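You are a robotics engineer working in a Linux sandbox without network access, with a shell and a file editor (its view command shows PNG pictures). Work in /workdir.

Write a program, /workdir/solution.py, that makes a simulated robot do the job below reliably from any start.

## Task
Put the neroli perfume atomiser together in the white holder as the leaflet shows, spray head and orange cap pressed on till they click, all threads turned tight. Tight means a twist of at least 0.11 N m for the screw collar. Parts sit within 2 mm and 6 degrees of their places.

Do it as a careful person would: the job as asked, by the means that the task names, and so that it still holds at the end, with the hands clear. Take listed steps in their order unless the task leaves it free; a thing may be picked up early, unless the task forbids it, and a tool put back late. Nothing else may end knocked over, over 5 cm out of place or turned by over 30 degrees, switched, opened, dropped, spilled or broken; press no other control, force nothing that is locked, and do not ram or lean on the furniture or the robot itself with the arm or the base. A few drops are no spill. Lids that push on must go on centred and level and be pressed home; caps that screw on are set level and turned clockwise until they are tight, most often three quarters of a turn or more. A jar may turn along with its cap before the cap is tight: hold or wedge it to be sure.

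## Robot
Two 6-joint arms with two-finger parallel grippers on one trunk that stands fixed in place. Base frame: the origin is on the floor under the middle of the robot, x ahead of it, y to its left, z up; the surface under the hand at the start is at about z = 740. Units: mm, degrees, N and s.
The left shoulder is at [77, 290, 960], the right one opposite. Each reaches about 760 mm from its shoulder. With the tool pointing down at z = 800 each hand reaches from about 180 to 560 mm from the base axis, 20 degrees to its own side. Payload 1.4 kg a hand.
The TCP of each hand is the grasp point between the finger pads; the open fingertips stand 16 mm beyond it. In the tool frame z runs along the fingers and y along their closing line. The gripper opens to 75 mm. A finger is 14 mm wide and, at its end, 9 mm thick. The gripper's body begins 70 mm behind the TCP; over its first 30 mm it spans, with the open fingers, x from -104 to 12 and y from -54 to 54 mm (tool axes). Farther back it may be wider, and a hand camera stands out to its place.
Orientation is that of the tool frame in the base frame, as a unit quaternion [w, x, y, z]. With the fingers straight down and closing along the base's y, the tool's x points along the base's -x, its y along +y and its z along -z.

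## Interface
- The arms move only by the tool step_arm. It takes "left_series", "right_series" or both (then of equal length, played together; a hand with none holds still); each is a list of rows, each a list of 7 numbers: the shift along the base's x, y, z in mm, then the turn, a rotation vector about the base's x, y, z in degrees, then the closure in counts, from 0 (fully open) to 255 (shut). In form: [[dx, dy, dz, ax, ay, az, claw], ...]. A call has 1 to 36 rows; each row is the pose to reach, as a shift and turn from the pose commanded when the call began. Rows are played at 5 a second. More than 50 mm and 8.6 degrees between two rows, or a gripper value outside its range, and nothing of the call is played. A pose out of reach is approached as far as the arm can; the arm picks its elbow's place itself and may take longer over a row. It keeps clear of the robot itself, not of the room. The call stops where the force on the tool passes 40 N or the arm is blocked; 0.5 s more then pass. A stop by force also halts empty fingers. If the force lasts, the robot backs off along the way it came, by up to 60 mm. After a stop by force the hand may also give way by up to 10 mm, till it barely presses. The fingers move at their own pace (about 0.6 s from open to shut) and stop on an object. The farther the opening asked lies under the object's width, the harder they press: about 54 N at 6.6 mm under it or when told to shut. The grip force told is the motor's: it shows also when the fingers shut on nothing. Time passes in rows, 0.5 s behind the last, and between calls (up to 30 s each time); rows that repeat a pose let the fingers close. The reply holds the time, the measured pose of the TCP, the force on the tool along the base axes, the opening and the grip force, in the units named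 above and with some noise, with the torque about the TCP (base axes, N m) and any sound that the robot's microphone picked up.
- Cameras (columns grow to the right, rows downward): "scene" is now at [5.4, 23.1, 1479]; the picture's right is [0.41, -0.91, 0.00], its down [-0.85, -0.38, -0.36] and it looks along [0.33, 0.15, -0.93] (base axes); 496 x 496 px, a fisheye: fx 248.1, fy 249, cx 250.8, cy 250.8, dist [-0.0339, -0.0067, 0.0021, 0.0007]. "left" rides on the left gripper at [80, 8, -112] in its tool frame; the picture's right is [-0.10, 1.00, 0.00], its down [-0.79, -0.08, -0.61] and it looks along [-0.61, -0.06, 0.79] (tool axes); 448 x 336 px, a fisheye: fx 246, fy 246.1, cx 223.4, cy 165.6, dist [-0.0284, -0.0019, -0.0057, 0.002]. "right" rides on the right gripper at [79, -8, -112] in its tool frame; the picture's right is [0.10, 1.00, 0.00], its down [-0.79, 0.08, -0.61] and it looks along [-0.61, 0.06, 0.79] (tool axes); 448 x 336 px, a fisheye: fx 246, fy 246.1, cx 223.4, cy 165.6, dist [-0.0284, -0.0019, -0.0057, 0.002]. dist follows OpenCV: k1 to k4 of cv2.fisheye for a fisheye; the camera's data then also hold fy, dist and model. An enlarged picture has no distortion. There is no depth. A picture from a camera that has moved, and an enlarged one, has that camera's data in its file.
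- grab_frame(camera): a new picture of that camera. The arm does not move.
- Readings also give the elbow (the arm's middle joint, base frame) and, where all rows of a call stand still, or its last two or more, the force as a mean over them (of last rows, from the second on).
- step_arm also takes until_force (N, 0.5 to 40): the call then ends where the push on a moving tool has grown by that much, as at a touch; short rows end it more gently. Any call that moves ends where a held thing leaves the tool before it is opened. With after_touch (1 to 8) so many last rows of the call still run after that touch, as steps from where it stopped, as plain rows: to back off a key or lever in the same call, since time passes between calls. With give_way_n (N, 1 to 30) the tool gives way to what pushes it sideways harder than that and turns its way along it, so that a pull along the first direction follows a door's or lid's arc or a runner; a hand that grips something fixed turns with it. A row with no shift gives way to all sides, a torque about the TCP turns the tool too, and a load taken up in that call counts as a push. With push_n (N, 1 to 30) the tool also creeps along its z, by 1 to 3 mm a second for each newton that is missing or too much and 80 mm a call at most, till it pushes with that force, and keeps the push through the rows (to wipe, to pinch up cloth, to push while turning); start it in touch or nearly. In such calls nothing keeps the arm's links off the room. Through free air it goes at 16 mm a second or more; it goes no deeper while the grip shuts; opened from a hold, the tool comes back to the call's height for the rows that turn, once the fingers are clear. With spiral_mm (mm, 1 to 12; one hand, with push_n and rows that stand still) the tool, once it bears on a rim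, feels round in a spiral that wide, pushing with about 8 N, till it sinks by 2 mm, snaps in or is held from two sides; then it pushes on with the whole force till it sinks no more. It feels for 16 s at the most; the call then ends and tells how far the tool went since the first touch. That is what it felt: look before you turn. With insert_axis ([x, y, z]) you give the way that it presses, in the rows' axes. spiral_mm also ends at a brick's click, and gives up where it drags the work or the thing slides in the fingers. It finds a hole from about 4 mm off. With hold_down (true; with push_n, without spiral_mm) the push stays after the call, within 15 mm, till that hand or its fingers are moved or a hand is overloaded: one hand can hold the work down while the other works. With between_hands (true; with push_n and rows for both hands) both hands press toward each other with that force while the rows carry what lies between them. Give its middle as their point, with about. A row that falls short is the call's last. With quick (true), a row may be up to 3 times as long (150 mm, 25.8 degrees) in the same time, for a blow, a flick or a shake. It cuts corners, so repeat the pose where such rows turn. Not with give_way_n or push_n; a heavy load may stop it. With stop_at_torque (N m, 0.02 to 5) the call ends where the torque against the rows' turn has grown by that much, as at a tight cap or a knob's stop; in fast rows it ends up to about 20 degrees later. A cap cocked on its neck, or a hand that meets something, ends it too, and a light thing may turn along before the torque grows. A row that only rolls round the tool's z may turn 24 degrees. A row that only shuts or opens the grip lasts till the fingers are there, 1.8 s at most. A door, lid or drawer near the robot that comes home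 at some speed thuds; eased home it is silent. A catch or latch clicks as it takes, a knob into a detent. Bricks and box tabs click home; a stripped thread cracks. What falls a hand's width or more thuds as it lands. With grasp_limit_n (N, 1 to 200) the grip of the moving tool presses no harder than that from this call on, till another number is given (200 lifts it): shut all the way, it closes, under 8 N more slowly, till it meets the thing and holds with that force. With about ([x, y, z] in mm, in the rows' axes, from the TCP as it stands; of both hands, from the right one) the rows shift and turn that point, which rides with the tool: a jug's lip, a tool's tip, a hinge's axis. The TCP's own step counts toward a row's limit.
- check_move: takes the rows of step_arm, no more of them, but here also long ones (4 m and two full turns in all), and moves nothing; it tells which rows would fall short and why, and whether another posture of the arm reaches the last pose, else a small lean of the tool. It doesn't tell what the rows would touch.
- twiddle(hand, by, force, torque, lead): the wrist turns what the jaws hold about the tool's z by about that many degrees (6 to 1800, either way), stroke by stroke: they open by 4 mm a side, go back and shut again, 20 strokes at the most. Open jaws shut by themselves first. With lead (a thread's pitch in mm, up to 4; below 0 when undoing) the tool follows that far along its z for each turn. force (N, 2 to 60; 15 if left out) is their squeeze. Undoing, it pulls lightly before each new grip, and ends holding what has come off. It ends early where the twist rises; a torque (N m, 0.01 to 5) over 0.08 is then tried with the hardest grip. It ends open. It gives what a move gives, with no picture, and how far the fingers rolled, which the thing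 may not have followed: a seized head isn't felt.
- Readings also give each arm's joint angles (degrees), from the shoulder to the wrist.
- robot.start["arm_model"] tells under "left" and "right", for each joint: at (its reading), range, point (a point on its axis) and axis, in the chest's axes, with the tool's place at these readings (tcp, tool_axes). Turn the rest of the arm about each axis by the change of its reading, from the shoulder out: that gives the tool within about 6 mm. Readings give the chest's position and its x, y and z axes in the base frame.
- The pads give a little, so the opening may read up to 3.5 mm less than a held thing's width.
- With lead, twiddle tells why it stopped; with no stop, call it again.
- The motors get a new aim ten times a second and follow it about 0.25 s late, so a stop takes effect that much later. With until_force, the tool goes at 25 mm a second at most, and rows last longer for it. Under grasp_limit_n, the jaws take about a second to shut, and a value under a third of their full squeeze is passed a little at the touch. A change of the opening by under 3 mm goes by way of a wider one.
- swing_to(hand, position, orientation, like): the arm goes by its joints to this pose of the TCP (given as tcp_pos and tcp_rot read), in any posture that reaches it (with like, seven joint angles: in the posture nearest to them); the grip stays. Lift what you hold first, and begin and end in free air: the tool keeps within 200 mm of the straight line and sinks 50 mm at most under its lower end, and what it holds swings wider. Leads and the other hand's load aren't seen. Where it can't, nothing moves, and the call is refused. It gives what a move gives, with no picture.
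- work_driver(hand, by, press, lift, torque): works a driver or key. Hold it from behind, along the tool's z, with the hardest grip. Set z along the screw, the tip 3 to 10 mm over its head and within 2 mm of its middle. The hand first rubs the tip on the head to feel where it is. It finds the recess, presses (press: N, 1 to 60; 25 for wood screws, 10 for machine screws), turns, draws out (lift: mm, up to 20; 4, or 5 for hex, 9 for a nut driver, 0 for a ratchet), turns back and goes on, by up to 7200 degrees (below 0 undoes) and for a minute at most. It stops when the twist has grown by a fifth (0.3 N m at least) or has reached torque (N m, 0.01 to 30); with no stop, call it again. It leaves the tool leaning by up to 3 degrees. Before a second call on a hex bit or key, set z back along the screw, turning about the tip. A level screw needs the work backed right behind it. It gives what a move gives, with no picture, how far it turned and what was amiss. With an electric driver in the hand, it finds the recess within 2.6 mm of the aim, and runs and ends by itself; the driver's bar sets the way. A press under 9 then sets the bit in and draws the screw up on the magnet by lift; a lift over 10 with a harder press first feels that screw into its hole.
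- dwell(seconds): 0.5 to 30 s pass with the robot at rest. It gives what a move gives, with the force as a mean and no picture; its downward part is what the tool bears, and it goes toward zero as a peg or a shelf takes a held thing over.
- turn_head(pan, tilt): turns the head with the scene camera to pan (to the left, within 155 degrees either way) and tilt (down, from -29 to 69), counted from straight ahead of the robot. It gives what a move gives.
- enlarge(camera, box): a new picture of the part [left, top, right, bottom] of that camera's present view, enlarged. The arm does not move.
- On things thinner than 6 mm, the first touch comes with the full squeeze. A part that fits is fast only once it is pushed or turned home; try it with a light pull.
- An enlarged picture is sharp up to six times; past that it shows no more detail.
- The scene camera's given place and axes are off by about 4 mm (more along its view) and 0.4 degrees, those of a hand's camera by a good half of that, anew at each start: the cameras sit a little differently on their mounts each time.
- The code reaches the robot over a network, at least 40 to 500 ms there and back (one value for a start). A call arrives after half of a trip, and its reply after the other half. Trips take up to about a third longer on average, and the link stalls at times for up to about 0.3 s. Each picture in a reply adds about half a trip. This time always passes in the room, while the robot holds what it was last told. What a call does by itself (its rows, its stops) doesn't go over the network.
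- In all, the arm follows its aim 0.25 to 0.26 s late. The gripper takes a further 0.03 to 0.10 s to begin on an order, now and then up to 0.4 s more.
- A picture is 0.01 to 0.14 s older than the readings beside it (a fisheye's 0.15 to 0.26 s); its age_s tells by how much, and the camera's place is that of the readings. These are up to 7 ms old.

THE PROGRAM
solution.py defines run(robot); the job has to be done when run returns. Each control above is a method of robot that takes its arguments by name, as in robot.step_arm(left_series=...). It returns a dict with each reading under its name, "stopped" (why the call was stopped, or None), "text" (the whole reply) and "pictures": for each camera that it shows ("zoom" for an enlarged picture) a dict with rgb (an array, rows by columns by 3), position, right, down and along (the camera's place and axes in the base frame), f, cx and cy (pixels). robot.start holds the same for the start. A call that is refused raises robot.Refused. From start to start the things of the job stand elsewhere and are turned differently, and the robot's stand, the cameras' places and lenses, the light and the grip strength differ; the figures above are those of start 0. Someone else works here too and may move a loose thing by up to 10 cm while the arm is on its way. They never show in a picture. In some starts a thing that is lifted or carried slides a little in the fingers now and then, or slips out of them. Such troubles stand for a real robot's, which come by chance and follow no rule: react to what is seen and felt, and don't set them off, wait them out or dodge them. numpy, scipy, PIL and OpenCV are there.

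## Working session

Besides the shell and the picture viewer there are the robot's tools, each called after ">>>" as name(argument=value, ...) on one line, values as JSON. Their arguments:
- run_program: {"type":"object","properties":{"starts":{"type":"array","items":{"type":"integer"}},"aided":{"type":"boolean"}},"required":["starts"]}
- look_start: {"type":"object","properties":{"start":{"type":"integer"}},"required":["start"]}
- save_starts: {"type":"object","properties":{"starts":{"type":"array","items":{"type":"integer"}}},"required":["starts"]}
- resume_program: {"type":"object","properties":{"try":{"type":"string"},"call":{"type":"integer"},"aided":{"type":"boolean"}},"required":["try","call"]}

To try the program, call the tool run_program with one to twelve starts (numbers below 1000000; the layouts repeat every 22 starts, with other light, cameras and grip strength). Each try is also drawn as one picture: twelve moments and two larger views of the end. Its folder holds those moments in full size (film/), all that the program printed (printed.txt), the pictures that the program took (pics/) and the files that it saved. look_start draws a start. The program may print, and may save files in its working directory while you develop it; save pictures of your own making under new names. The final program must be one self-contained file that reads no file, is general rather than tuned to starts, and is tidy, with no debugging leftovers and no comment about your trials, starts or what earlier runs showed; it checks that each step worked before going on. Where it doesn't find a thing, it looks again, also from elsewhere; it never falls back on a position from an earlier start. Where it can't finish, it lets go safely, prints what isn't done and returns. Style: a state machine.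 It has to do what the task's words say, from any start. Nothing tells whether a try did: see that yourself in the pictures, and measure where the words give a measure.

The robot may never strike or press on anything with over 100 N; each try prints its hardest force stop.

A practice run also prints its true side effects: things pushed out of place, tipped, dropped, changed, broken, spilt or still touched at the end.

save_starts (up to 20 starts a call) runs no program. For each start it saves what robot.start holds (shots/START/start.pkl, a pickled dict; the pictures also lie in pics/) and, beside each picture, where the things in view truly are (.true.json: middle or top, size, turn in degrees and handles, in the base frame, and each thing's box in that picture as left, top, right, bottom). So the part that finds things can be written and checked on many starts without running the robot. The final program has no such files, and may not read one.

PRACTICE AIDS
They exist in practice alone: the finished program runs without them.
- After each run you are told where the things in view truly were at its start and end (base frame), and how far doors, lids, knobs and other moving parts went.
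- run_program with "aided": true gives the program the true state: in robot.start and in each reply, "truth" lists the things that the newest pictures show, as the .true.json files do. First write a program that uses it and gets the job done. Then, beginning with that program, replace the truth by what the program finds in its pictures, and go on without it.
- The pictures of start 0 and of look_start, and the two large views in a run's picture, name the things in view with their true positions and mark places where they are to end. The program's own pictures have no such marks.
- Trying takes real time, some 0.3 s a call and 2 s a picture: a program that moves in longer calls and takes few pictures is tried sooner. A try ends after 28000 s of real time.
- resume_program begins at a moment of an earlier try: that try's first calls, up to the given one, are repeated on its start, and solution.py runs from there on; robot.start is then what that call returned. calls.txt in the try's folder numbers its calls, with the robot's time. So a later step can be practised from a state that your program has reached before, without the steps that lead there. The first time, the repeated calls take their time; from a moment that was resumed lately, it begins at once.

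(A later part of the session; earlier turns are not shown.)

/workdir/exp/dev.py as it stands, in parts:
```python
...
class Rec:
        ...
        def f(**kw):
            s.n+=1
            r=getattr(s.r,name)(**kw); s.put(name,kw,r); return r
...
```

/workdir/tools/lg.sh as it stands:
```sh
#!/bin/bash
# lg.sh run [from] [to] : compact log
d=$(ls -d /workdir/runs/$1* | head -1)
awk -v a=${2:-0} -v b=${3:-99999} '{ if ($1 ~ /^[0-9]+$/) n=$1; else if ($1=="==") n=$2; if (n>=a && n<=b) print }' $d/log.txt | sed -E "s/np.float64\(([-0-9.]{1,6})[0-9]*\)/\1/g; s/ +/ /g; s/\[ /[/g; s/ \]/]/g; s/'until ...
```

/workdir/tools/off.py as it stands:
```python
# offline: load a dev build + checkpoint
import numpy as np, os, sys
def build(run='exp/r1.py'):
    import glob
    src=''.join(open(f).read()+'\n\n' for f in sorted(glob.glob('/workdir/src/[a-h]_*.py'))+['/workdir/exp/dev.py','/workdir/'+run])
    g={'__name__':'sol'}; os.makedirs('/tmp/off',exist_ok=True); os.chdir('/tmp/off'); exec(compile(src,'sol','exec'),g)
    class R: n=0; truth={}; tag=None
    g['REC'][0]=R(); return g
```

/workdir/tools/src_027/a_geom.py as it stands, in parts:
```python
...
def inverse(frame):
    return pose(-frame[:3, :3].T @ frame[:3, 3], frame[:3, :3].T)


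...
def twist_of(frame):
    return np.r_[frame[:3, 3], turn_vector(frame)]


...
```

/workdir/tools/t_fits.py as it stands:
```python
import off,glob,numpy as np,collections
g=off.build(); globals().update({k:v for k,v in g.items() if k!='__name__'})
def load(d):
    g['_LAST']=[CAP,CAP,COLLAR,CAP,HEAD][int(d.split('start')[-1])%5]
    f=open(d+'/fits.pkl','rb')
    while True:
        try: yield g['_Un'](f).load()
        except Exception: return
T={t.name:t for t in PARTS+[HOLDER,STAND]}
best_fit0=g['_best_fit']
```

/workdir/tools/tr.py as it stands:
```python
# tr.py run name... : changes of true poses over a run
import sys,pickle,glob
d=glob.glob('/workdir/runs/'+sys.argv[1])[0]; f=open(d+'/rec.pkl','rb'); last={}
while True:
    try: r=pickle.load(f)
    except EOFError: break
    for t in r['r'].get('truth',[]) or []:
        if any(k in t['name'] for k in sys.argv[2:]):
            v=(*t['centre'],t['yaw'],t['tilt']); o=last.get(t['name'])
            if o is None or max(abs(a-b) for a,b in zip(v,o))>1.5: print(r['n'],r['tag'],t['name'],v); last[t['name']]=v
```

>>> run_program(starts=[254,310,354,243,245,246,247,248,249,251,252,253], aided=true)

```text
start 254: the program ran to its end; ended at 1080 s after 672 calls; force stops 0; side effects: none; picture: runs/039_start254/film.png
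truly, at the start (base frame, mm): neroli flask middle [613.0, -7.0, 780.0], turned 94.0 degrees; spray pump middle [556.0, 160.0, 797.0], turned -93.0 degrees; screw collar middle [454.0, -183.0, 748.0], turned 135.0 degrees; spray head middle [540.0, 39.0, 747.0], turned -53.0 degrees; perfume overcap middle [547.0, 91.0, 761.0], turned -71.0 degrees; red lipstick refill middle [436.0, 296.0, 779.0], turned -90.0 degrees; pink lipstick refill middle [484.0, 296.0, 779.0], turned -90.0 degrees; orange lipstick refill middle [436.0, 344.0, 779.0], turned -90.0 degrees; pump holder middle [556.0, 160.0, 781.0], turned -93.0 degrees; refill holder middle [460.0, 320.0, 754.0], turned -90.0 degrees; purple lipstick refill middle [484.0, 344.0, 779.0], turned -90.0 degrees; cream header sign middle [580.0, 290.0, 795.0], turned -90.0 degrees; slotted sign holder middle [580.0, 290.0, 749.0], turned -90.0 degrees
truly, at the end (base frame, mm): neroli flask middle [470.0, 24.0, 788.0], turned -90.0 degrees; spray pump middle [585.0, 157.0, 797.0], turned -126.0 degrees; screw collar middle [454.0, -183.0, 748.0], turned 135.0 degrees; spray head middle [540.0, 39.0, 747.0], turned -53.0 degrees; perfume overcap middle [547.0, 91.0, 761.0], turned -71.0 degrees; orange lipstick refill middle [436.0, 344.0, 779.0], turned -90.0 degrees; red lipstick refill middle [436.0, 296.0, 779.0], turned -90.0 degrees; purple lipstick refill middle [484.0, 344.0, 779.0], turned -90.0 degrees; refill holder middle [460.0, 320.0, 754.0], turned -90.0 degrees; pink lipstick refill middle [484.0, 296.0, 779.0], turned -90.0 degrees; black tester stand middle [470.0, 640.0, 753.0], turned -90.0 degrees
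110 carry the flask slipped in the fingers
264 grasp the fingers didn't close on the pump
293 grasp the fingers didn't close on the pump
321 grasp the fingers didn't close on the pump
349 grasp the fingers didn't close on the pump
381 grasp the fingers didn't close on the pump
413 grasp the fingers didn't close on the pump
434 approach the pump isn't where it was seen
464 grasp the pump slipped in the fingers
492 grasp the fingers didn't close on the pump
526 grasp the fingers didn't close on the pump
559 grasp the fingers didn't close on the pump
597 approach the pump isn't where it was seen
626 grasp the fingers didn't close on the pump
656 grasp the fingers didn't close on the pump
672 plan 18 tries to reach the pump failed
Not done: still to be fitted are the pump, the collar, the spray head, the orange cap.

start 310: the program ran to its end; ended at 691 s after 503 calls; force stops 0; side effects: none; picture: runs/039_start310/film.png
truly, at the start (base frame, mm): neroli flask middle [508.0, -250.0, 780.0], turned 170.0 degrees; screw collar middle [691.0, -45.0, 748.0], turned -154.0 degrees; spray head middle [429.0, -113.0, 747.0], turned 67.0 degrees; perfume overcap middle [393.0, -193.0, 761.0], turned -158.0 degrees; red lipstick refill middle [486.0, 146.0, 779.0], turned -90.0 degrees; orange lipstick refill middle [486.0, 194.0, 779.0], turned -90.0 degrees; pink lipstick refill middle [534.0, 146.0, 779.0], turned -90.0 degrees; refill holder middle [510.0, 170.0, 754.0], turned -90.0 degrees; purple lipstick refill middle [534.0, 194.0, 779.0], turned -90.0 degrees; pump holder middle [604.0, -110.0, 781.0], turned -77.0 degrees; cream header sign middle [630.0, 140.0, 795.0], turned -90.0 degrees; slotted sign holder middle [630.0,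 140.0, 749.0], turned -90.0 degrees
truly, at the end (base frame, mm): neroli flask middle [520.0, -125.0, 788.0], turned 90.0 degrees; screw collar middle [520.0, -125.0, 826.0], turned -106.0 degrees; spray head middle [520.0, -125.0, 849.0], turned 33.0 degrees; perfume overcap middle [520.0, -125.0, 842.0], turned -146.0 degrees; black tester stand middle [520.0, 490.0, 753.0], turned -90.0 degrees; orange lipstick refill middle [486.0, 194.0, 779.0], turned -90.0 degrees; red lipstick refill middle [486.0, 146.0, 779.0], turned -90.0 degrees; purple lipstick refill middle [534.0, 194.0, 779.0], turned -90.0 degrees
268 approach the collar isn't where it was seen
The collar is tight at 0.23 N m.
The spray head has clicked.
The orange cap has clicked.
Done: the atomiser is put together.

start 354: the program ran to its end; ended at 702 s after 512 calls; force stops 0; side effects: none; picture: runs/039_start354/film.png
truly, at the start (base frame, mm): neroli flask middle [508.0, -250.0, 780.0], turned 170.0 degrees; spray pump middle [604.0, -110.0, 797.0], turned -77.0 degrees; screw collar middle [691.0, -45.0, 748.0], turned -154.0 degrees; spray head middle [429.0, -113.0, 747.0], turned 67.0 degrees; perfume overcap middle [393.0, -193.0, 761.0], turned -158.0 degrees; red lipstick refill middle [486.0, 146.0, 779.0], turned -90.0 degrees; orange lipstick refill middle [486.0, 194.0, 779.0], turned -90.0 degrees; pink lipstick refill middle [534.0, 146.0, 779.0], turned -90.0 degrees; refill holder middle [510.0, 170.0, 754.0], turned -90.0 degrees; pump holder middle [604.0, -110.0, 781.0], turned -77.0 degrees; purple lipstick refill middle [534.0, 194.0, 779.0], turned -90.0 degrees; cream header sign middle [630.0, 140.0, 795.0], turned -90.0 degrees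; slotted sign holder middle [630.0, 140.0, 749.0], turned -90.0 degrees
truly, at the end (base frame, mm): neroli flask middle [520.0, -125.0, 788.0], turned 90.0 degrees; screw collar middle [520.0, -125.0, 826.0], turned -135.0 degrees; spray head middle [520.0, -125.0, 849.0], turned 30.0 degrees; perfume overcap middle [520.0, -125.0, 842.0], turned -146.0 degrees; black tester stand middle [520.0, 490.0, 753.0], turned -90.0 degrees; orange lipstick refill middle [486.0, 194.0, 779.0], turned -90.0 degrees; red lipstick refill middle [486.0, 146.0, 779.0], turned -90.0 degrees; purple lipstick refill middle [534.0, 194.0, 779.0], turned -90.0 degrees
The collar is tight at 0.23 N m.
The spray head has clicked.
The orange cap has clicked.
Done: the atomiser is put together.

start 243: the program ran to its end; ended at 667 s after 442 calls; force stops 0; side effects: none; picture: runs/039_start243/film.png
truly, at the start (base frame, mm): neroli flask middle [421.0, 184.0, 780.0], turned 72.0 degrees; screw collar middle [306.0, -123.0, 748.0], turned -130.0 degrees; spray head middle [391.0, 36.0, 747.0], turned -145.0 degrees; perfume overcap middle [553.0, -36.0, 761.0], turned 123.0 degrees; red lipstick refill middle [436.0, 296.0, 779.0], turned -90.0 degrees; orange lipstick refill middle [436.0, 344.0, 779.0], turned -90.0 degrees; pink lipstick refill middle [484.0, 296.0, 779.0], turned -90.0 degrees; refill holder middle [460.0, 320.0, 754.0], turned -90.0 degrees; purple lipstick refill middle [484.0, 344.0, 779.0], turned -90.0 degrees; pump holder middle [563.0, 44.0, 781.0], turned -65.0 degrees; cream header sign middle [580.0, 290.0, 795.0], turned -90.0 degrees; slotted sign holder middle [580.0, 290.0, 749.0], turned -90.0 degrees
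truly, at the end (base frame, mm): neroli flask middle [470.0, 24.0, 788.0], turned 90.0 degrees; screw collar middle [470.0, 24.0, 826.0], turned -142.0 degrees; spray head middle [470.0, 24.0, 849.0], turned -109.0 degrees; perfume overcap middle [470.0, 24.0, 842.0], turned 87.0 degrees; orange lipstick refill middle [436.0, 344.0, 779.0], turned -90.0 degrees; refill holder middle [460.0, 320.0, 754.0], turned -90.0 degrees; pink lipstick refill middle [484.0, 296.0, 779.0], turned -90.0 degrees; black tester stand middle [470.0, 640.0, 753.0], turned -90.0 degrees; cream header sign middle [580.0, 290.0, 795.0], turned -90.0 degrees
182 approach the collar isn't where it was seen
The collar is tight at 0.22 N m.
The spray head has clicked.
The orange cap has clicked.
Done: the atomiser is put together.

start 245: the program ran to its end; ended at 1135 s after 693 calls; force stops 0; side effects: none; picture: runs/039_start245/film.png
truly, at the start (base frame, mm): neroli flask middle [424.0, -215.0, 780.0], turned -147.0 degrees; screw collar middle [286.0, -346.0, 748.0], turned -56.0 degrees; spray head middle [573.0, -306.0, 747.0], turned -136.0 degrees; perfume overcap middle [516.0, -464.0, 761.0], turned 152.0 degrees; pump holder middle [537.0, -181.0, 781.0], turned -96.0 degrees; red lipstick refill middle [588.0, -99.0, 779.0], turned -135.0 degrees; orange lipstick refill middle [622.0, -65.0, 779.0], turned -135.0 degrees; pink lipstick refill middle [622.0, -133.0, 779.0], turned -135.0 degrees; refill holder middle [622.0, -99.0, 754.0], turned -135.0 degrees; purple lipstick refill middle [656.0, -99.0, 779.0], turned -135.0 degrees
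truly, at the end (base frame, mm): neroli flask middle [421.0, -315.0, 788.0], turned -136.0 degrees; screw collar middle [421.0, -315.0, 826.0], turned 4.0 degrees; perfume overcap middle [421.0, -315.0, 842.0], turned 116.0 degrees; supply carton middle [198.0, -813.0, 785.0], turned -131.0 degrees
107 carry the pump slipped in the fingers
The collar is tight at 0.29 N m.
The spray head has clicked.
The orange cap has clicked.
Done: the atomiser is put together.

start 246: the program ran to its end; ended at 472 s after 388 calls; force stops 0; side effects: none; picture: runs/039_start246/film.png
truly, at the start (base frame, mm): neroli flask middle [347.0, 127.0, 780.0], turned 113.0 degrees; spray pump middle [468.0, 112.0, 797.0], turned -112.0 degrees; screw collar middle [509.0, -144.0, 748.0], turned 84.0 degrees; spray head middle [551.0, 7.0, 747.0], turned -147.0 degrees; perfume overcap middle [529.0, -45.0, 761.0], turned -160.0 degrees; pump holder middle [468.0, 112.0, 781.0], turned -112.0 degrees; red lipstick refill middle [436.0, 246.0, 779.0], turned -90.0 degrees; orange lipstick refill middle [436.0, 294.0, 779.0], turned -90.0 degrees; pink lipstick refill middle [484.0, 246.0, 779.0], turned -90.0 degrees; refill holder middle [460.0, 270.0, 754.0], turned -90.0 degrees; purple lipstick refill middle [484.0, 294.0, 779.0], turned -90.0 degrees; cream header sign middle [580.0, 240.0, 795.0], turned -90.0 degrees; slotted sign holder middle [580.0, 240.0, 749.0], turned -90.0 degrees
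truly, at the end (base frame, mm): neroli flask middle [470.0, -26.0, 788.0], turned 90.0 degrees; spray pump middle [470.0, -26.0, 804.0], turned -118.0 degrees; screw collar middle [470.0, -26.0, 826.0], turned 96.0 degrees; spray head middle [470.0, -26.0, 849.0], turned 177.0 degrees; perfume overcap middle [470.0, -26.0, 842.0], turned -135.0 degrees; orange lipstick refill middle [436.0, 294.0, 779.0], turned -90.0 degrees; refill holder middle [460.0, 270.0, 754.0], turned -90.0 degrees; black tester stand middle [470.0, 590.0, 753.0], turned -90.0 degrees
The collar is tight at 0.22 N m.
The spray head has clicked.
The orange cap has clicked.
Done: the atomiser is put together.

start 247: the program ran to its end; ended at 516 s after 368 calls; force stops 0; side effects: none; picture: runs/039_start247/film.png
truly, at the start (base frame, mm): neroli flask middle [452.0, -321.0, 780.0], turned 135.0 degrees; spray pump middle [559.0, -286.0, 797.0], turned -159.0 degrees; screw collar middle [324.0, -201.0, 748.0], turned -146.0 degrees; spray head middle [497.0, -406.0, 747.0], turned -167.0 degrees; perfume overcap middle [422.0, -438.0, 761.0], turned 30.0 degrees; red lipstick refill middle [553.0, -64.0, 779.0], turned -135.0 degrees; orange lipstick refill middle [587.0, -30.0, 779.0], turned -135.0 degrees; pink lipstick refill middle [587.0, -98.0, 779.0], turned -135.0 degrees; refill holder middle [587.0, -64.0, 754.0], turned -135.0 degrees; pump holder middle [559.0, -286.0, 781.0], turned -159.0 degrees; purple lipstick refill middle [621.0, -64.0, 779.0], turned -135.0 degrees; cream header sign middle [651.0, -170.0, 795.0], turned -135.0 degrees; leaflet middle [645.0, -503.0, 873.0], turned -128.0 degrees
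truly, at the end (base frame, mm): neroli flask middle [386.0, -279.0, 788.0], turned 44.0 degrees; screw collar middle [386.0, -279.0, 826.0], turned -175.0 degrees; spray head middle [385.0, -279.0, 849.0], turned 157.0 degrees; perfume overcap middle [386.0, -279.0, 842.0], turned 54.0 degrees; supply carton middle [163.0, -778.0, 785.0], turned -131.0 degrees
The collar is tight at 0.21 N m.
The spray head has clicked.
The orange cap has clicked.
Done: the atomiser is put together.

start 248: the program ran to its end; ended at 551 s after 465 calls; force stops 0; side effects: none; picture: runs/039_start248/film.png
truly, at the start (base frame, mm): neroli flask middle [454.0, -268.0, 780.0], turned -126.0 degrees; spray pump middle [572.0, -272.0, 797.0], turned -146.0 degrees; screw collar middle [417.0, -222.0, 748.0], turned -5.0 degrees; spray head middle [319.0, -222.0, 747.0], turned 121.0 degrees; perfume overcap middle [306.0, -455.0, 761.0], turned 60.0 degrees; pump holder middle [572.0, -272.0, 781.0], turned -146.0 degrees; red lipstick refill middle [624.0, -134.0, 779.0], turned -135.0 degrees; orange lipstick refill middle [658.0, -100.0, 779.0], turned -135.0 degrees; pink lipstick refill middle [658.0, -168.0, 779.0], turned -135.0 degrees; refill holder middle [658.0, -134.0, 754.0], turned -135.0 degrees
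truly, at the end (base frame, mm): neroli flask middle [456.0, -351.0, 788.0], turned -135.0 degrees; screw collar middle [456.0, -351.0, 826.0], turned -21.0 degrees; spray head middle [456.0, -350.0, 849.0], turned 62.0 degrees; perfume overcap middle [456.0, -351.0, 842.0], turned 108.0 degrees; supply carton middle [233.0, -849.0, 785.0], turned -131.0 degrees
The collar is tight at 0.23 N m.
The spray head has clicked.
The orange cap has clicked.
Done: the atomiser is put together.

start 249: the program ran to its end; ended at 469 s after 351 calls; force stops 0; side effects: none; picture: runs/039_start249/film.png
truly, at the start (base frame, mm): neroli flask middle [505.0, -353.0, 780.0], turned 6.0 degrees; screw collar middle [391.0, -218.0, 748.0], turned 80.0 degrees; spray head middle [294.0, -433.0, 747.0], turned 177.0 degrees; perfume overcap middle [387.0, -543.0, 761.0], turned -9.0 degrees; pump holder middle [547.0, -223.0, 781.0], turned -142.0 degrees; red lipstick refill middle [588.0, -99.0, 779.0], turned -135.0 degrees; pink lipstick refill middle [622.0, -133.0, 779.0], turned -135.0 degrees; refill holder middle [622.0, -99.0, 754.0], turned -135.0 degrees; leaflet middle [683.0, -514.0, 873.0], turned -125.0 degrees; purple lipstick refill middle [656.0, -99.0, 779.0], turned -135.0 degrees; cream header sign middle [686.0, -205.0, 795.0], turned -135.0 degrees
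truly, at the end (base frame, mm): neroli flask middle [421.0, -315.0, 788.0], turned 44.0 degrees; screw collar middle [421.0, -315.0, 826.0], turned 55.0 degrees; spray head middle [421.0, -314.0, 849.0], turned -122.0 degrees; perfume overcap middle [421.0, -315.0, 842.0], turned 28.0 degrees; supply carton middle [198.0, -813.0, 785.0], turned -131.0 degrees
The collar is tight at 0.30 N m.
The spray head has clicked.
The orange cap has clicked.
Done: the atomiser is put together.

start 251: the program ran to its end; ended at 550 s after 381 calls; force stops 0; side effects: none; picture: runs/039_start251/film.png
truly, at the start (base frame, mm): neroli flask middle [567.0, -279.0, 780.0], turned -76.0 degrees; spray pump middle [507.0, -187.0, 797.0], turned -132.0 degrees; screw collar middle [500.0, -425.0, 748.0], turned 45.0 degrees; spray head middle [332.0, -253.0, 747.0], turned -12.0 degrees; perfume overcap middle [416.0, -237.0, 761.0], turned 103.0 degrees; pump holder middle [507.0, -187.0, 781.0], turned -132.0 degrees; red lipstick refill middle [588.0, -99.0, 779.0], turned -135.0 degrees; orange lipstick refill middle [622.0, -65.0, 779.0], turned -135.0 degrees; pink lipstick refill middle [622.0, -133.0, 779.0], turned -135.0 degrees; refill holder middle [622.0, -99.0, 754.0], turned -135.0 degrees; purple lipstick refill middle [656.0, -99.0, 779.0], turned -135.0 degrees
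truly, at the end (base frame, mm): neroli flask middle [421.0, -315.0, 788.0], turned -136.0 degrees; screw collar middle [421.0, -315.0, 826.0], turned 62.0 degrees; spray head middle [421.0, -315.0, 849.0], turned -49.0 degrees; perfume overcap middle [421.0, -315.0, 842.0], turned 7.0 degrees; supply carton middle [198.0, -813.0, 785.0], turned -131.0 degrees
The collar is tight at 0.22 N m.
The spray head has clicked.
The orange cap has clicked.
Done: the atomiser is put together.

start 252: the program ran to its end; ended at 902 s after 631 calls; force stops 0; side effects: none; picture: runs/039_start252/film.png
truly, at the start (base frame, mm): neroli flask middle [389.0, -157.0, 780.0], turned 65.0 degrees; screw collar middle [442.0, -362.0, 748.0], turned -27.0 degrees; spray head middle [358.0, -240.0, 747.0], turned 53.0 degrees; perfume overcap middle [340.0, -556.0, 761.0], turned 86.0 degrees; pump holder middle [507.0, -256.0, 781.0], turned -170.0 degrees; leaflet middle [590.0, -582.0, 873.0], turned -149.0 degrees; red lipstick refill middle [588.0, -99.0, 779.0], turned -135.0 degrees; orange lipstick refill middle [622.0, -65.0, 779.0], turned -135.0 degrees; pink lipstick refill middle [622.0, -133.0, 779.0], turned -135.0 degrees; refill holder middle [622.0, -99.0, 754.0], turned -135.0 degrees; purple lipstick refill middle [656.0, -99.0, 779.0], turned -135.0 degrees
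truly, at the end (base frame, mm): neroli flask middle [420.0, -315.0, 788.0], turned 44.0 degrees; screw collar middle [420.0, -315.0, 826.0], turned 11.0 degrees; spray head middle [420.0, -314.0, 849.0], turned 41.0 degrees; perfume overcap middle [420.0, -315.0, 842.0], turned 46.0 degrees; supply carton middle [198.0, -813.0, 785.0], turned -131.0 degrees
105 grasp the pump slipped in the fingers
The collar is tight at 0.27 N m.
The spray head has clicked.
361 carry the orange cap slipped in the fingers
464 set_down the orange cap slipped in the fingers
The orange cap has clicked.
Done: the atomiser is put together.

start 253: the program ran to its end; ended at 497 s after 401 calls; force stops 0; side effects: none; picture: runs/039_start253/film.png
truly, at the start (base frame, mm): neroli flask middle [527.0, -97.0, 780.0], turned 42.0 degrees; spray pump middle [475.0, 158.0, 797.0], turned -85.0 degrees; screw collar middle [405.0, -62.0, 748.0], turned -25.0 degrees; spray head middle [400.0, 9.0, 747.0], turned 146.0 degrees; perfume overcap middle [575.0, 60.0, 761.0], turned 112.0 degrees; pump holder middle [475.0, 158.0, 781.0], turned -85.0 degrees; red lipstick refill middle [436.0, 296.0, 779.0], turned -90.0 degrees; pink lipstick refill middle [484.0, 296.0, 779.0], turned -90.0 degrees; orange lipstick refill middle [436.0, 344.0, 779.0], turned -90.0 degrees; refill holder middle [460.0, 320.0, 754.0], turned -90.0 degrees; purple lipstick refill middle [484.0, 344.0, 779.0], turned -90.0 degrees; cream header sign middle [580.0, 290.0, 795.0], turned -90.0 degrees; slotted sign holder middle [580.0, 290.0, 749.0], turned -90.0 degrees
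truly, at the end (base frame, mm): neroli flask middle [470.0, 25.0, 788.0], turned 90.0 degrees; spray pump middle [470.0, 25.0, 804.0], turned -110.0 degrees; screw collar middle [470.0, 25.0, 826.0], turned -20.0 degrees; spray head middle [470.0, 25.0, 849.0], turned 109.0 degrees; perfume overcap middle [470.0, 25.0, 842.0], turned 89.0 degrees; orange lipstick refill middle [436.0, 344.0, 779.0], turned -90.0 degrees; red lipstick refill middle [436.0, 296.0, 779.0], turned -90.0 degrees; purple lipstick refill middle [484.0, 344.0, 779.0], turned -90.0 degrees; refill holder middle [460.0, 320.0, 754.0], turned -90.0 degrees; pink lipstick refill middle [484.0, 296.0, 779.0], turned -90.0 degrees; black tester stand middle [470.0, 640.0, 753.0], turned -90.0 degrees; pump holder middle [476.0, 159.0, 781.0], turned -85.0 degrees; cream header sign middle [580.0, 290.0, 795.0], turned -90.0 degrees
The collar is tight at 0.24 N m.
The spray head has clicked.
The orange cap has clicked.
Done: the atomiser is put together.
```

```bash
cd /workdir; tools/py tools/nar.py 039_start254 0 330 | cut -c1-220 | head -70; tools/lg.sh 039_start254 244 266 | cut -c1-200; tools/py tools/tr.py 039_start254 "spray pump" "pump holder" | head -40
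```

```text
start@0 survey@12.. | 21 loc (([613.7 -8.7 780.5]) 95 0) 0.76 ([613 -7 780] 94 0)
plan@25 | plan (14.3 'right' G(270 51 hold=0) 36.9 50 ([380. -60])) tilt 0.00
approach@29 grasp@35 set_down@51 | set down (738.1 820.3) 1.8
survey@69 | 74 loc (([380.6 -59.4 780.5]) 128 0) 0.59 ([381 -57 780] 127 0)
   74 likeliest of 8 in 1 views (([380.6 -59.4 780.5]) 128 0)
plan@82 | plan (3.2 'right' G(270 29 hold=0) 0.16 29 None) tilt 0.00
approach@83 | 85 loc (([379.4 -58.8 780.5]) 128 0) 0.81 ([381 -57 780] 127 0)
   85 likeliest of 5 in 2 views (([379.4 -58.8 780.5]) 128 0)
grasp@91 carry@108 | TROUBLE the flask slipped in the fingers
regain@110 inspect@113 verify@115 | placed flask None
survey@118 | 131 loc (([357.9 -49.6 755.7]) -137 89) 0.64 ([360 -46 755] 133 90)
. | 132 likeliest of 2 in 1 views (([357.9 -49.6 755.8]) -137 89)
plan@132 | plan (15.4 'right' G(180 51 hold=42) 108.7 -34 ([300. -140])) tilt 88.9
approach@132 | 134 loc (([356.7 -49.9 755.6]) -137 89) 0.73 ([360 -46 755] 133 90)
   134 likeliest of 4 in 2 views (([356.7 -49.9 755.6]) -137 89)
grasp@141 set_down@154 | set down (742.2 825.3) 4.3
survey@170 | 176 loc (([301.1 -137.4 780.5]) 18 0) 0.71 ([302 -134 780] -162 0)
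   176 likeliest of 3 in 1 views (([301.1 -137.4 780.5]) 18 0)
plan@184 | plan (3 'left' G(270 29 hold=0) 0.16 29 None) tilt 0.00
approach@187 | 189 loc (([304.5 -139.1 780.5]) 20 0) 0.68 ([302 -134 780] -162 0)
   189 likeliest of 6 in 2 views (([304.5 -139  780.5]) 20 0)
grasp@195 carry@213 insert@218 judge@229 | inserted 1.6 [-0.20 -1.6 -19.7 -0.40 -0.40 0.20] pump [136.6 -86.6]
release@231 verify@236 | placed flask -19.8
survey@238 | 244 loc (([556  159.9 825.7]) 88 0) 0.92 ([556 160 797] -93 0)
plan@251 | plan (3.1 'left' G(252 29 hold=0) 324 29 None) tilt 0.00
approach@252 grasp@258 | TROUBLE the fingers didn't close on the pump
regain@264 survey@268 | 273 loc (([558.3 160  825.7]) 88 0) 0.90 ([559 160 797] -93 0)
plan@280 | plan (4.4 'left' G(288 29 hold=0) 300 29 None) tilt 0.00
approach@281 grasp@286 | TROUBLE the fingers didn't close on the pump
regain@293 survey@297 | 302 loc (([559.5 161.8 825.7]) 87 0) 0.94 ([559 162 797] -93 0)
plan@309 | plan (4.8 'left' G(216 29 hold=0) 300 29 None) tilt 0.00
approach@310 grasp@316 | TROUBLE the fingers didn't close on the pump
regain@321 survey@325 | 330 loc (([561.8 161.9 825.7]) 87 0) 0.93 ([562 162 797] -93 0)

 244 locate pump at [556. 159.9] -> (array([556. , 159.9, 825.7]), 88, 0) 0.92 ([556.0, 160.0, 797.0], -93.0, 0)
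 245 locate collar at [454.3 -186.4] -> (array([454.3, -186.4, 746.5]), 0, 0) 0.84 ([454.0, -183.0, 748.0], 135.0, 0)
 246 locate spray head at [539.8 37.] -> (array([539.7, 37. , 747.]), 0, 0) 0.93 ([540.0, 39.0, 747.0], -53.0, 0)
 247 locate orange cap at [546.8 89.3] -> (array([546.8, 89.3, 761.3]), 0, 0) 0.93 ([547.0, 91.0, 761.0], -71.0, 0)
== 251 plan pump t=570 rss=323 cpu=73
plan (3.11, 'left', Grip(yaw=252, lean=29, shallow=False, hold=0), 324, 29.0, None) tilt 0.0
 252 l 3x[0. 0. 0. 0. 0. 0. 0.] -> [217.4 421.4 1023.] F[0.5 -0.3 0.3] T[0.02, 0.01, -0.02] w74.9 g0.0
== 252 approach pump t=574 rss=323 cpu=74
 253 l 20x[306.4 -246.8 -105.4 3.4 -22.6 -56.9 0.] -> [523.1 176.1 919.5] F[-3.2 0.9 -0.6] T[0.01, 0.01, -0.01] w74.9 g0.3
 254 l 1x[-2. 0.1 -26.7 0. 0.8 0.2 0.] -> [522.6 176.1 895.] F[0.5 -0.3 -0.1] T[0.0, 0.03, 0.01] w74.9 g0.1
 255 fit pump s=0.82 n=161 d=[0.5 -1. -0.5 0. 0.2 -0.] sig=[8.2 8.3 1.9 0.4 0.5 8.] f=620 dist=199
 256 l 3x[0. 0. 0. 0. 0. 0. 166.6] -> [522.7 175.4 893.5] F[0.2 0.1 -0.2] T[0.01, 0.01, -0.01] w25.8 g0.1
 257 l 2x[26. -8.1 -18.2 -0.1 -0.1 0.2 166.6] -> [547. 168.2 874.2] F[-0.4 0.7 0.6] T[0.05, -0.01, -0.02] w25.8 g0.1
 258 fit pump s=0.77 n=246 d=[-0.2 0.3 -0.5 0. 0.1 -0.] sig=[2.8 2.8 1.3 0.4 0.3 2.] f=782 dist=166
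== 258 grasp pump t=585 rss=323 cpu=75
 259 l 2x[-1.7 -0.1 -8.8 0.1 0.3 0.1 166.6] {uf: 12} -> [547.6 167.2 868.9] F[-0.5 1.6 1.] T[-0.01, 0.01, 0.01] w25.8 g0.1
 260 l 2x[0. 0.1 -5.4 0.1 -0. -0.2 166.6] {uf: 12} -> [547.4 167.3 863.4] F[0. -1.3 1.] T[-0.01, 0.02, -0.04] w25.8 g0.0
 261 l 2x[-0. -0. -5.5 0. -0. -0. 166.6] {uf: 12} -> [547.8 167.5 859.1] F[0.1 -0.3 0.5] T[-0.02, 0.0, 0.03] w25.8 g0.0
 262 l 2x[-0. -0. -4.3 0. -0. -0. 166.6] {uf: 12} -> [548.1 166.9 854.4] F[-0.1 0.2 0.5] T[-0.01, 0.01, 0.0] w25.8 g0.3
 263 l 2x[-0. -0. -3.5 0. -0. -0. 166.6] {uf: 12} -> [547.3 166.7 850.2] F[-1. 0.4 0.2] T[0.01, 0.03, 0.01] w25.8 g0.1
at grasp [-0.7 -0.7 -0.3 0.2 -0.2 -0.1]
 264 l 3x[0. 0. 0. 0. 0. 0. 255.] {'grasp_limit_n': 30} -> [547. 166.1 850.] F[-1.6 1.3 0.2] T[0.0, -0.01, 0.02] w2.4 g31.6
TROUBLE the fingers didn't close on the pump
== 264 regain pump t=593 rss=323 cpu=75
 265 l 3x[0. 0. 0. 0. 0. 0. 199.2] -> [547.2 166.7 850.3] F[-0.4 0.3 0.9] T[-0.03, -0.01, 0.02] w16.4 g0.1
 266 l 2x[2.2 -1.1 18.2 -0.5 -0.7 0. 199.2] -> [545.8 165.7 858.4] F[-2.7 -0.4 -1.9] T[-0.03, -0.03, -0.01] w16.4 g0.0
0 None spray pump (556.0, 160.0, 797.0, -93.0, 0)
0 None pump holder (556.0, 160.0, 781.0, -93.0, 0)
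264 grasp spray pump (558.0, 160.0, 797.0, -93.0, 2)
264 grasp pump holder (558.0, 161.0, 781.0, -92.0, 0)
265 regain spray pump (559.0, 160.0, 797.0, -93.0, 0)
293 grasp spray pump (559.0, 162.0, 797.0, -92.0, 0)
321 grasp spray pump (562.0, 162.0, 797.0, -93.0, 0)
321 grasp pump holder (561.0, 162.0, 781.0, -93.0, 0)
378 grasp spray pump (566.0, 163.0, 797.0, -93.0, 0)
378 grasp pump holder (565.0, 164.0, 781.0, -93.0, 0)
410 grasp spray pump (570.0, 160.0, 797.0, -92.0, 0)
410 grasp pump holder (569.0, 161.0, 781.0, -95.0, 0)
461 grasp spray pump (568.0, 159.0, 798.0, -110.0, 7)
462 grasp spray pump (568.0, 159.0, 804.0, -110.0, 7)
463 grasp spray pump (569.0, 160.0, 831.0, -110.0, 7)
464 grasp spray pump (569.0, 160.0, 797.0, -108.0, 0)
492 grasp spray pump (571.0, 162.0, 797.0, -110.0, 1)
523 grasp spray pump (576.0, 160.0, 797.0, -107.0, 0)
523 grasp pump holder (575.0, 161.0, 781.0, -93.0, 0)
556 grasp spray pump (576.0, 162.0, 797.0, -107.0, 0)
623 grasp spray pump (583.0, 156.0, 797.0, -124.0, 0)
623 grasp pump holder (582.0, 157.0, 781.0, -89.0, 0)
656 grasp spray pump (585.0, 156.0, 797.0, -126.0, 1)
656 grasp pump holder (585.0, 157.0, 781.0, -89.0, 0)
```

```bash
cd /workdir && ls runs/038_start254/pics | grep -E '^(14[5-9]|15[0-2]|164)'; cat > tools/t_mounts.py <<'E'
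# calibrated camera mounts against the given ones, from the last checkpoint of runs
from t_fits import *
import sys
for k in sys.argv[1:]:
  for d in sorted(glob.glob(f'/workdir/runs/{k}*')):
    fs=sorted(glob.glob(d+'/ck_*_plan.pk'),key=lambda f:int(f.split('ck_')[1].split('_')[0]))
    if not fs: continue
    try: job=g['restore'](fs[-1])
    except Exception as e: continue
    for h in job.hands:
        if h.anchored: print(d.split('/')[-1],h.side[0],'mount change (camera axes)',twist_of(inverse(h.given_mount)@h.mount).round(1),'given',h.given_mount[:3,3].round(1),'f',h.lens.focal[0].round())
E
tools/py tools/t_mounts.py 036_ 037_ 038_ 039_
```

```text
146_zoom.json
146_zoom.png
147_zoom.json
147_zoom.png
164_zoom.json
164_zoom.png
036_start220 l mount change (camera axes) [-0.5 -1.4 -4.5  0.1  0.   0.1] given [  79.1    7.3 -113.2] f 246.0
036_start220 r mount change (camera axes) [-0.6 -0.3 -1.1  0.1 -0.   0.1] given [  79.9   -7.2 -112.5] f 246.0
036_start221 l mount change (camera axes) [-1.8  1.7  1.3  0.  -0.1  0. ] given [  80.     7.4 -112.9] f 246.0
036_start222 r mount change (camera axes) [ 1.3 -2.  -3.4  0.1  0.  -0.1] given [  79.2   -7.3 -112.7] f 246.0
036_start223 r mount change (camera axes) [-1.3  0.6  2.   0.  -0.1 -0. ] given [  79.2   -7.3 -112.6] f 246.0
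036_start224 l mount change (camera axes) [ 0.6 -0.6 -2.9  0.1  0.  -0. ] given [  79.8    7.3 -112.6] f 246.0
036_start224 r mount change (camera axes) [ 1.1 -2.7 -4.   0.1  0.1  0.1] given [  79.7   -7.6 -112.3] f 246.0
036_start225 r mount change (camera axes) [ 1.8 -0.9 -8.2  0.   0.  -0.1] given [  79.4   -7.3 -112.1] f 246.0
036_start226 r mount change (camera axes) [ 0.2 -0.9  1.   0.1 -0.   0. ] given [  79.5   -8.  -112.7] f 246.0
036_start227 r mount change (camera axes) [-0.7  0.3  5.   0.  -0.1 -0.1] given [  80.2   -7.3 -112.6] f 246.0
036_start228 r mount change (camera axes) [ 1.2  1.6 -1.3  0.   0.  -0. ] given [  80.    -7.9 -112.6] f 246.0
036_start229 r mount change (camera axes) [ 0.8  0.3 -3.1  0.   0.  -0. ] given [  80.    -7.8 -112.5] f 246.0
037_start230 r mount change (camera axes) [-0.3  0.7 -1.5  0.   0.   0.1] given [  79.8   -8.2 -112.5] f 246.0
037_start231 l mount change (camera axes) [ 1.3 -2.6  1.7  0.1  0.1  0.2] given [  78.9    7.1 -113.5] f 246.0
037_start231 r mount change (camera axes) [ 0.5  0.4 -3.1  0.   0.   0.1] given [  79.7   -7.3 -112.5] f 246.0
037_start232 l mount change (camera axes) [-1.5  0.2  1.9  0.1  0.   0.2] given [  79.3    8.5 -112.8] f 246.0
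037_start232 r mount change (camera axes) [ 2.2  0.4 -2.8  0.   0.1  0.1] given [  79.    -8.3 -112.2] f 246.0
037_start233 r mount change (camera axes) [-1.1 -1.4  5.3  0.1 -0.   0.1] given [  79.1   -8.1 -112.6] f 246.0
037_start234 r mount change (camera axes) [-0.8  1.7  0.5  0.  -0.1 -0. ] given [  79.4   -7.7 -112.7] f 246.0
037_start235 l mount change (camera axes) [-1.2 -3.4 -1.4  0.2 -0.1 -0.1] given [  79.4    8.5 -113. ] f 246.0
037_start235 r mount change (camera axes) [-0.3  0.3 -3.5  0.1 -0.  -0. ] given [  79.9   -8.1 -112.2] f 246.0
037_start237 l mount change (camera axes) [-1.  -1.8  0.7  0.1 -0.  -0.1] given [  79.5    8.6 -113.5] f 246.0
037_start237 r mount change (camera axes) [ 1.9 -1.1  1.8  0.1  0.1 -0. ] given [  79.6   -8.3 -112.6] f 246.0
037_start239 r mount change (camera axes) [ 1.5  3.5  1.5 -0.   0.1  0.1] given [  81.2   -7.9 -111.9] f 246.0
037_start244 l mount change (camera axes) [1.6 0.8 3.2 0.  0.1 0.1] given [  80.3    7.6 -113.2] f 246.0
037_start244 r mount change (camera axes) [-0.7  0.6 -4.4 -0.  -0.   0. ] given [  79.2   -7.5 -112.3] f 246.0
037_start266 r mount change (camera axes) [ 3.3 -2.7 -5.1  0.1  0.1  0. ] given [  79.    -8.  -112.6] f 246.0
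038_start242 l mount change (camera axes) [-1.6  0.6  2.2  0.1 -0.   0.1] given [  79.8    8.7 -113.2] f 246.0
038_start242 r mount change (camera axes) [ 0.7 -0.2  4.1  0.1  0.   0.1] given [  79.2   -8.7 -112.8] f 246.0
038_start244 r mount change (camera axes) [-0.7  0.7 -4.4 -0.  -0.   0. ] given [  79.2   -7.5 -112.3] f 246.0
038_start250 r mount change (camera axes) [ 0.8  0.1 -4.6  0.   0.  -0. ] given [  79.8   -7.6 -112.4] f 246.0
038_start254 r mount change (camera axes) [0.2 1.3 1.8 0.  0.  0.1] given [  79.9   -8.  -112.6] f 246.0
038_start259 l mount change (camera axes) [ 0.4  1.2 -2.4 -0.  -0.  -0.2] given [  79.7    8.2 -112.9] f 246.0
038_start259 r mount change (camera axes) [-2.2  0.5  0.4  0.1 -0.1 -0. ] given [  79.4   -8.  -112.1] f 246.0
038_start261 r mount change (camera axes) [ 0.4  0.5 -3.   0.  -0.  -0.1] given [  79.1   -7.5 -112.7] f 246.0
038_start266 r mount change (camera axes) [ 3.3 -2.6 -5.1  0.1  0.1  0. ] given [  79.    -8.  -112.6] f 246.0
038_start288 r mount change (camera axes) [-0.7  2.2  1.  -0.  -0.   0.1] given [  79.5   -8.3 -112.8] f 246.0
038_start310 r mount change (camera axes) [-2.   0.8 -1.1  0.  -0.1  0.1] given [  79.3   -7.2 -112.5] f 246.0
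038_start332 r mount change (camera axes) [ 0.5  0.7  2.9  0.1 -0.   0. ] given [  79.4   -7.3 -112.6] f 246.0
039_start243 l mount change (camera axes) [ 1.3  1.1  2.9  0.   0.  -0.1] given [  78.9    7.8 -113.2] f 246.0
039_start243 r mount change (camera axes) [ 0.6  2.6  4.1 -0.  -0.  -0.2] given [  79.9   -7.7 -112.6] f 246.0
039_start245 r mount change (camera axes) [-1.8  1.7 -0.   0.  -0.1 -0.1] given [  79.8   -7.4 -112.6] f 246.0
039_start246 l mount change (camera axes) [ 2.2  0.5 -2.6 -0.   0.1  0. ] given [  80.2    7.7 -113.1] f 246.0
039_start246 r mount change (camera axes) [ 0.7 -0.5 -0.4  0.1  0.   0. ] given [  79.    -7.6 -112.5] f 246.0
039_start247 r mount change (camera axes) [-1.1  1.8 -4.2 -0.  -0.1 -0. ] given [  79.6   -7.2 -112.6] f 246.0
039_start248 r mount change (camera axes) [ 1.1  1.2  2.4  0.   0.  -0.1] given [  79.9   -7.1 -112.7] f 246.0
039_start249 r mount change (camera axes) [-0.1 -1.3  1.2  0.1 -0.  -0. ] given [  79.1   -7.2 -112.6] f 246.0
039_start251 r mount change (camera axes) [-0.5  0.3 -0.3  0.   0.   0.1] given [  79.2   -8.  -112.8] f 246.0
039_start252 r mount change (camera axes) [-1.8 -3.   0.4  0.1 -0.1  0.1] given [  78.9   -7.5 -112.6] f 246.0
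039_start253 l mount change (camera axes) [ 0.8 -0.1 -2.9  0.   0.   0. ] given [  79.9    7.1 -113.1] f 246.0
039_start253 r mount change (camera axes) [-0.4 -1.4 -0.7  0.1 -0.   0. ] given [  79.2   -7.2 -112.7] f 246.0
039_start254 l mount change (camera axes) [ 3.1  0.9  0.5 -0.1  0.1  0.1] given [  79.     8.  -113.5] f 246.0
039_start254 r mount change (camera axes) [0.2 1.3 1.8 0.  0.  0.1] given [  79.9   -8.  -112.6] f 246.0
039_start310 r mount change (camera axes) [-2.   0.8 -1.1  0.  -0.1  0.1] given [  79.3   -7.2 -112.5] f 246.0
039_start354 r mount change (camera axes) [-3.4 -0.4 -0.4 -0.  -0.1  0.1] given [  80.1   -7.3 -112.7] f 246.0
```

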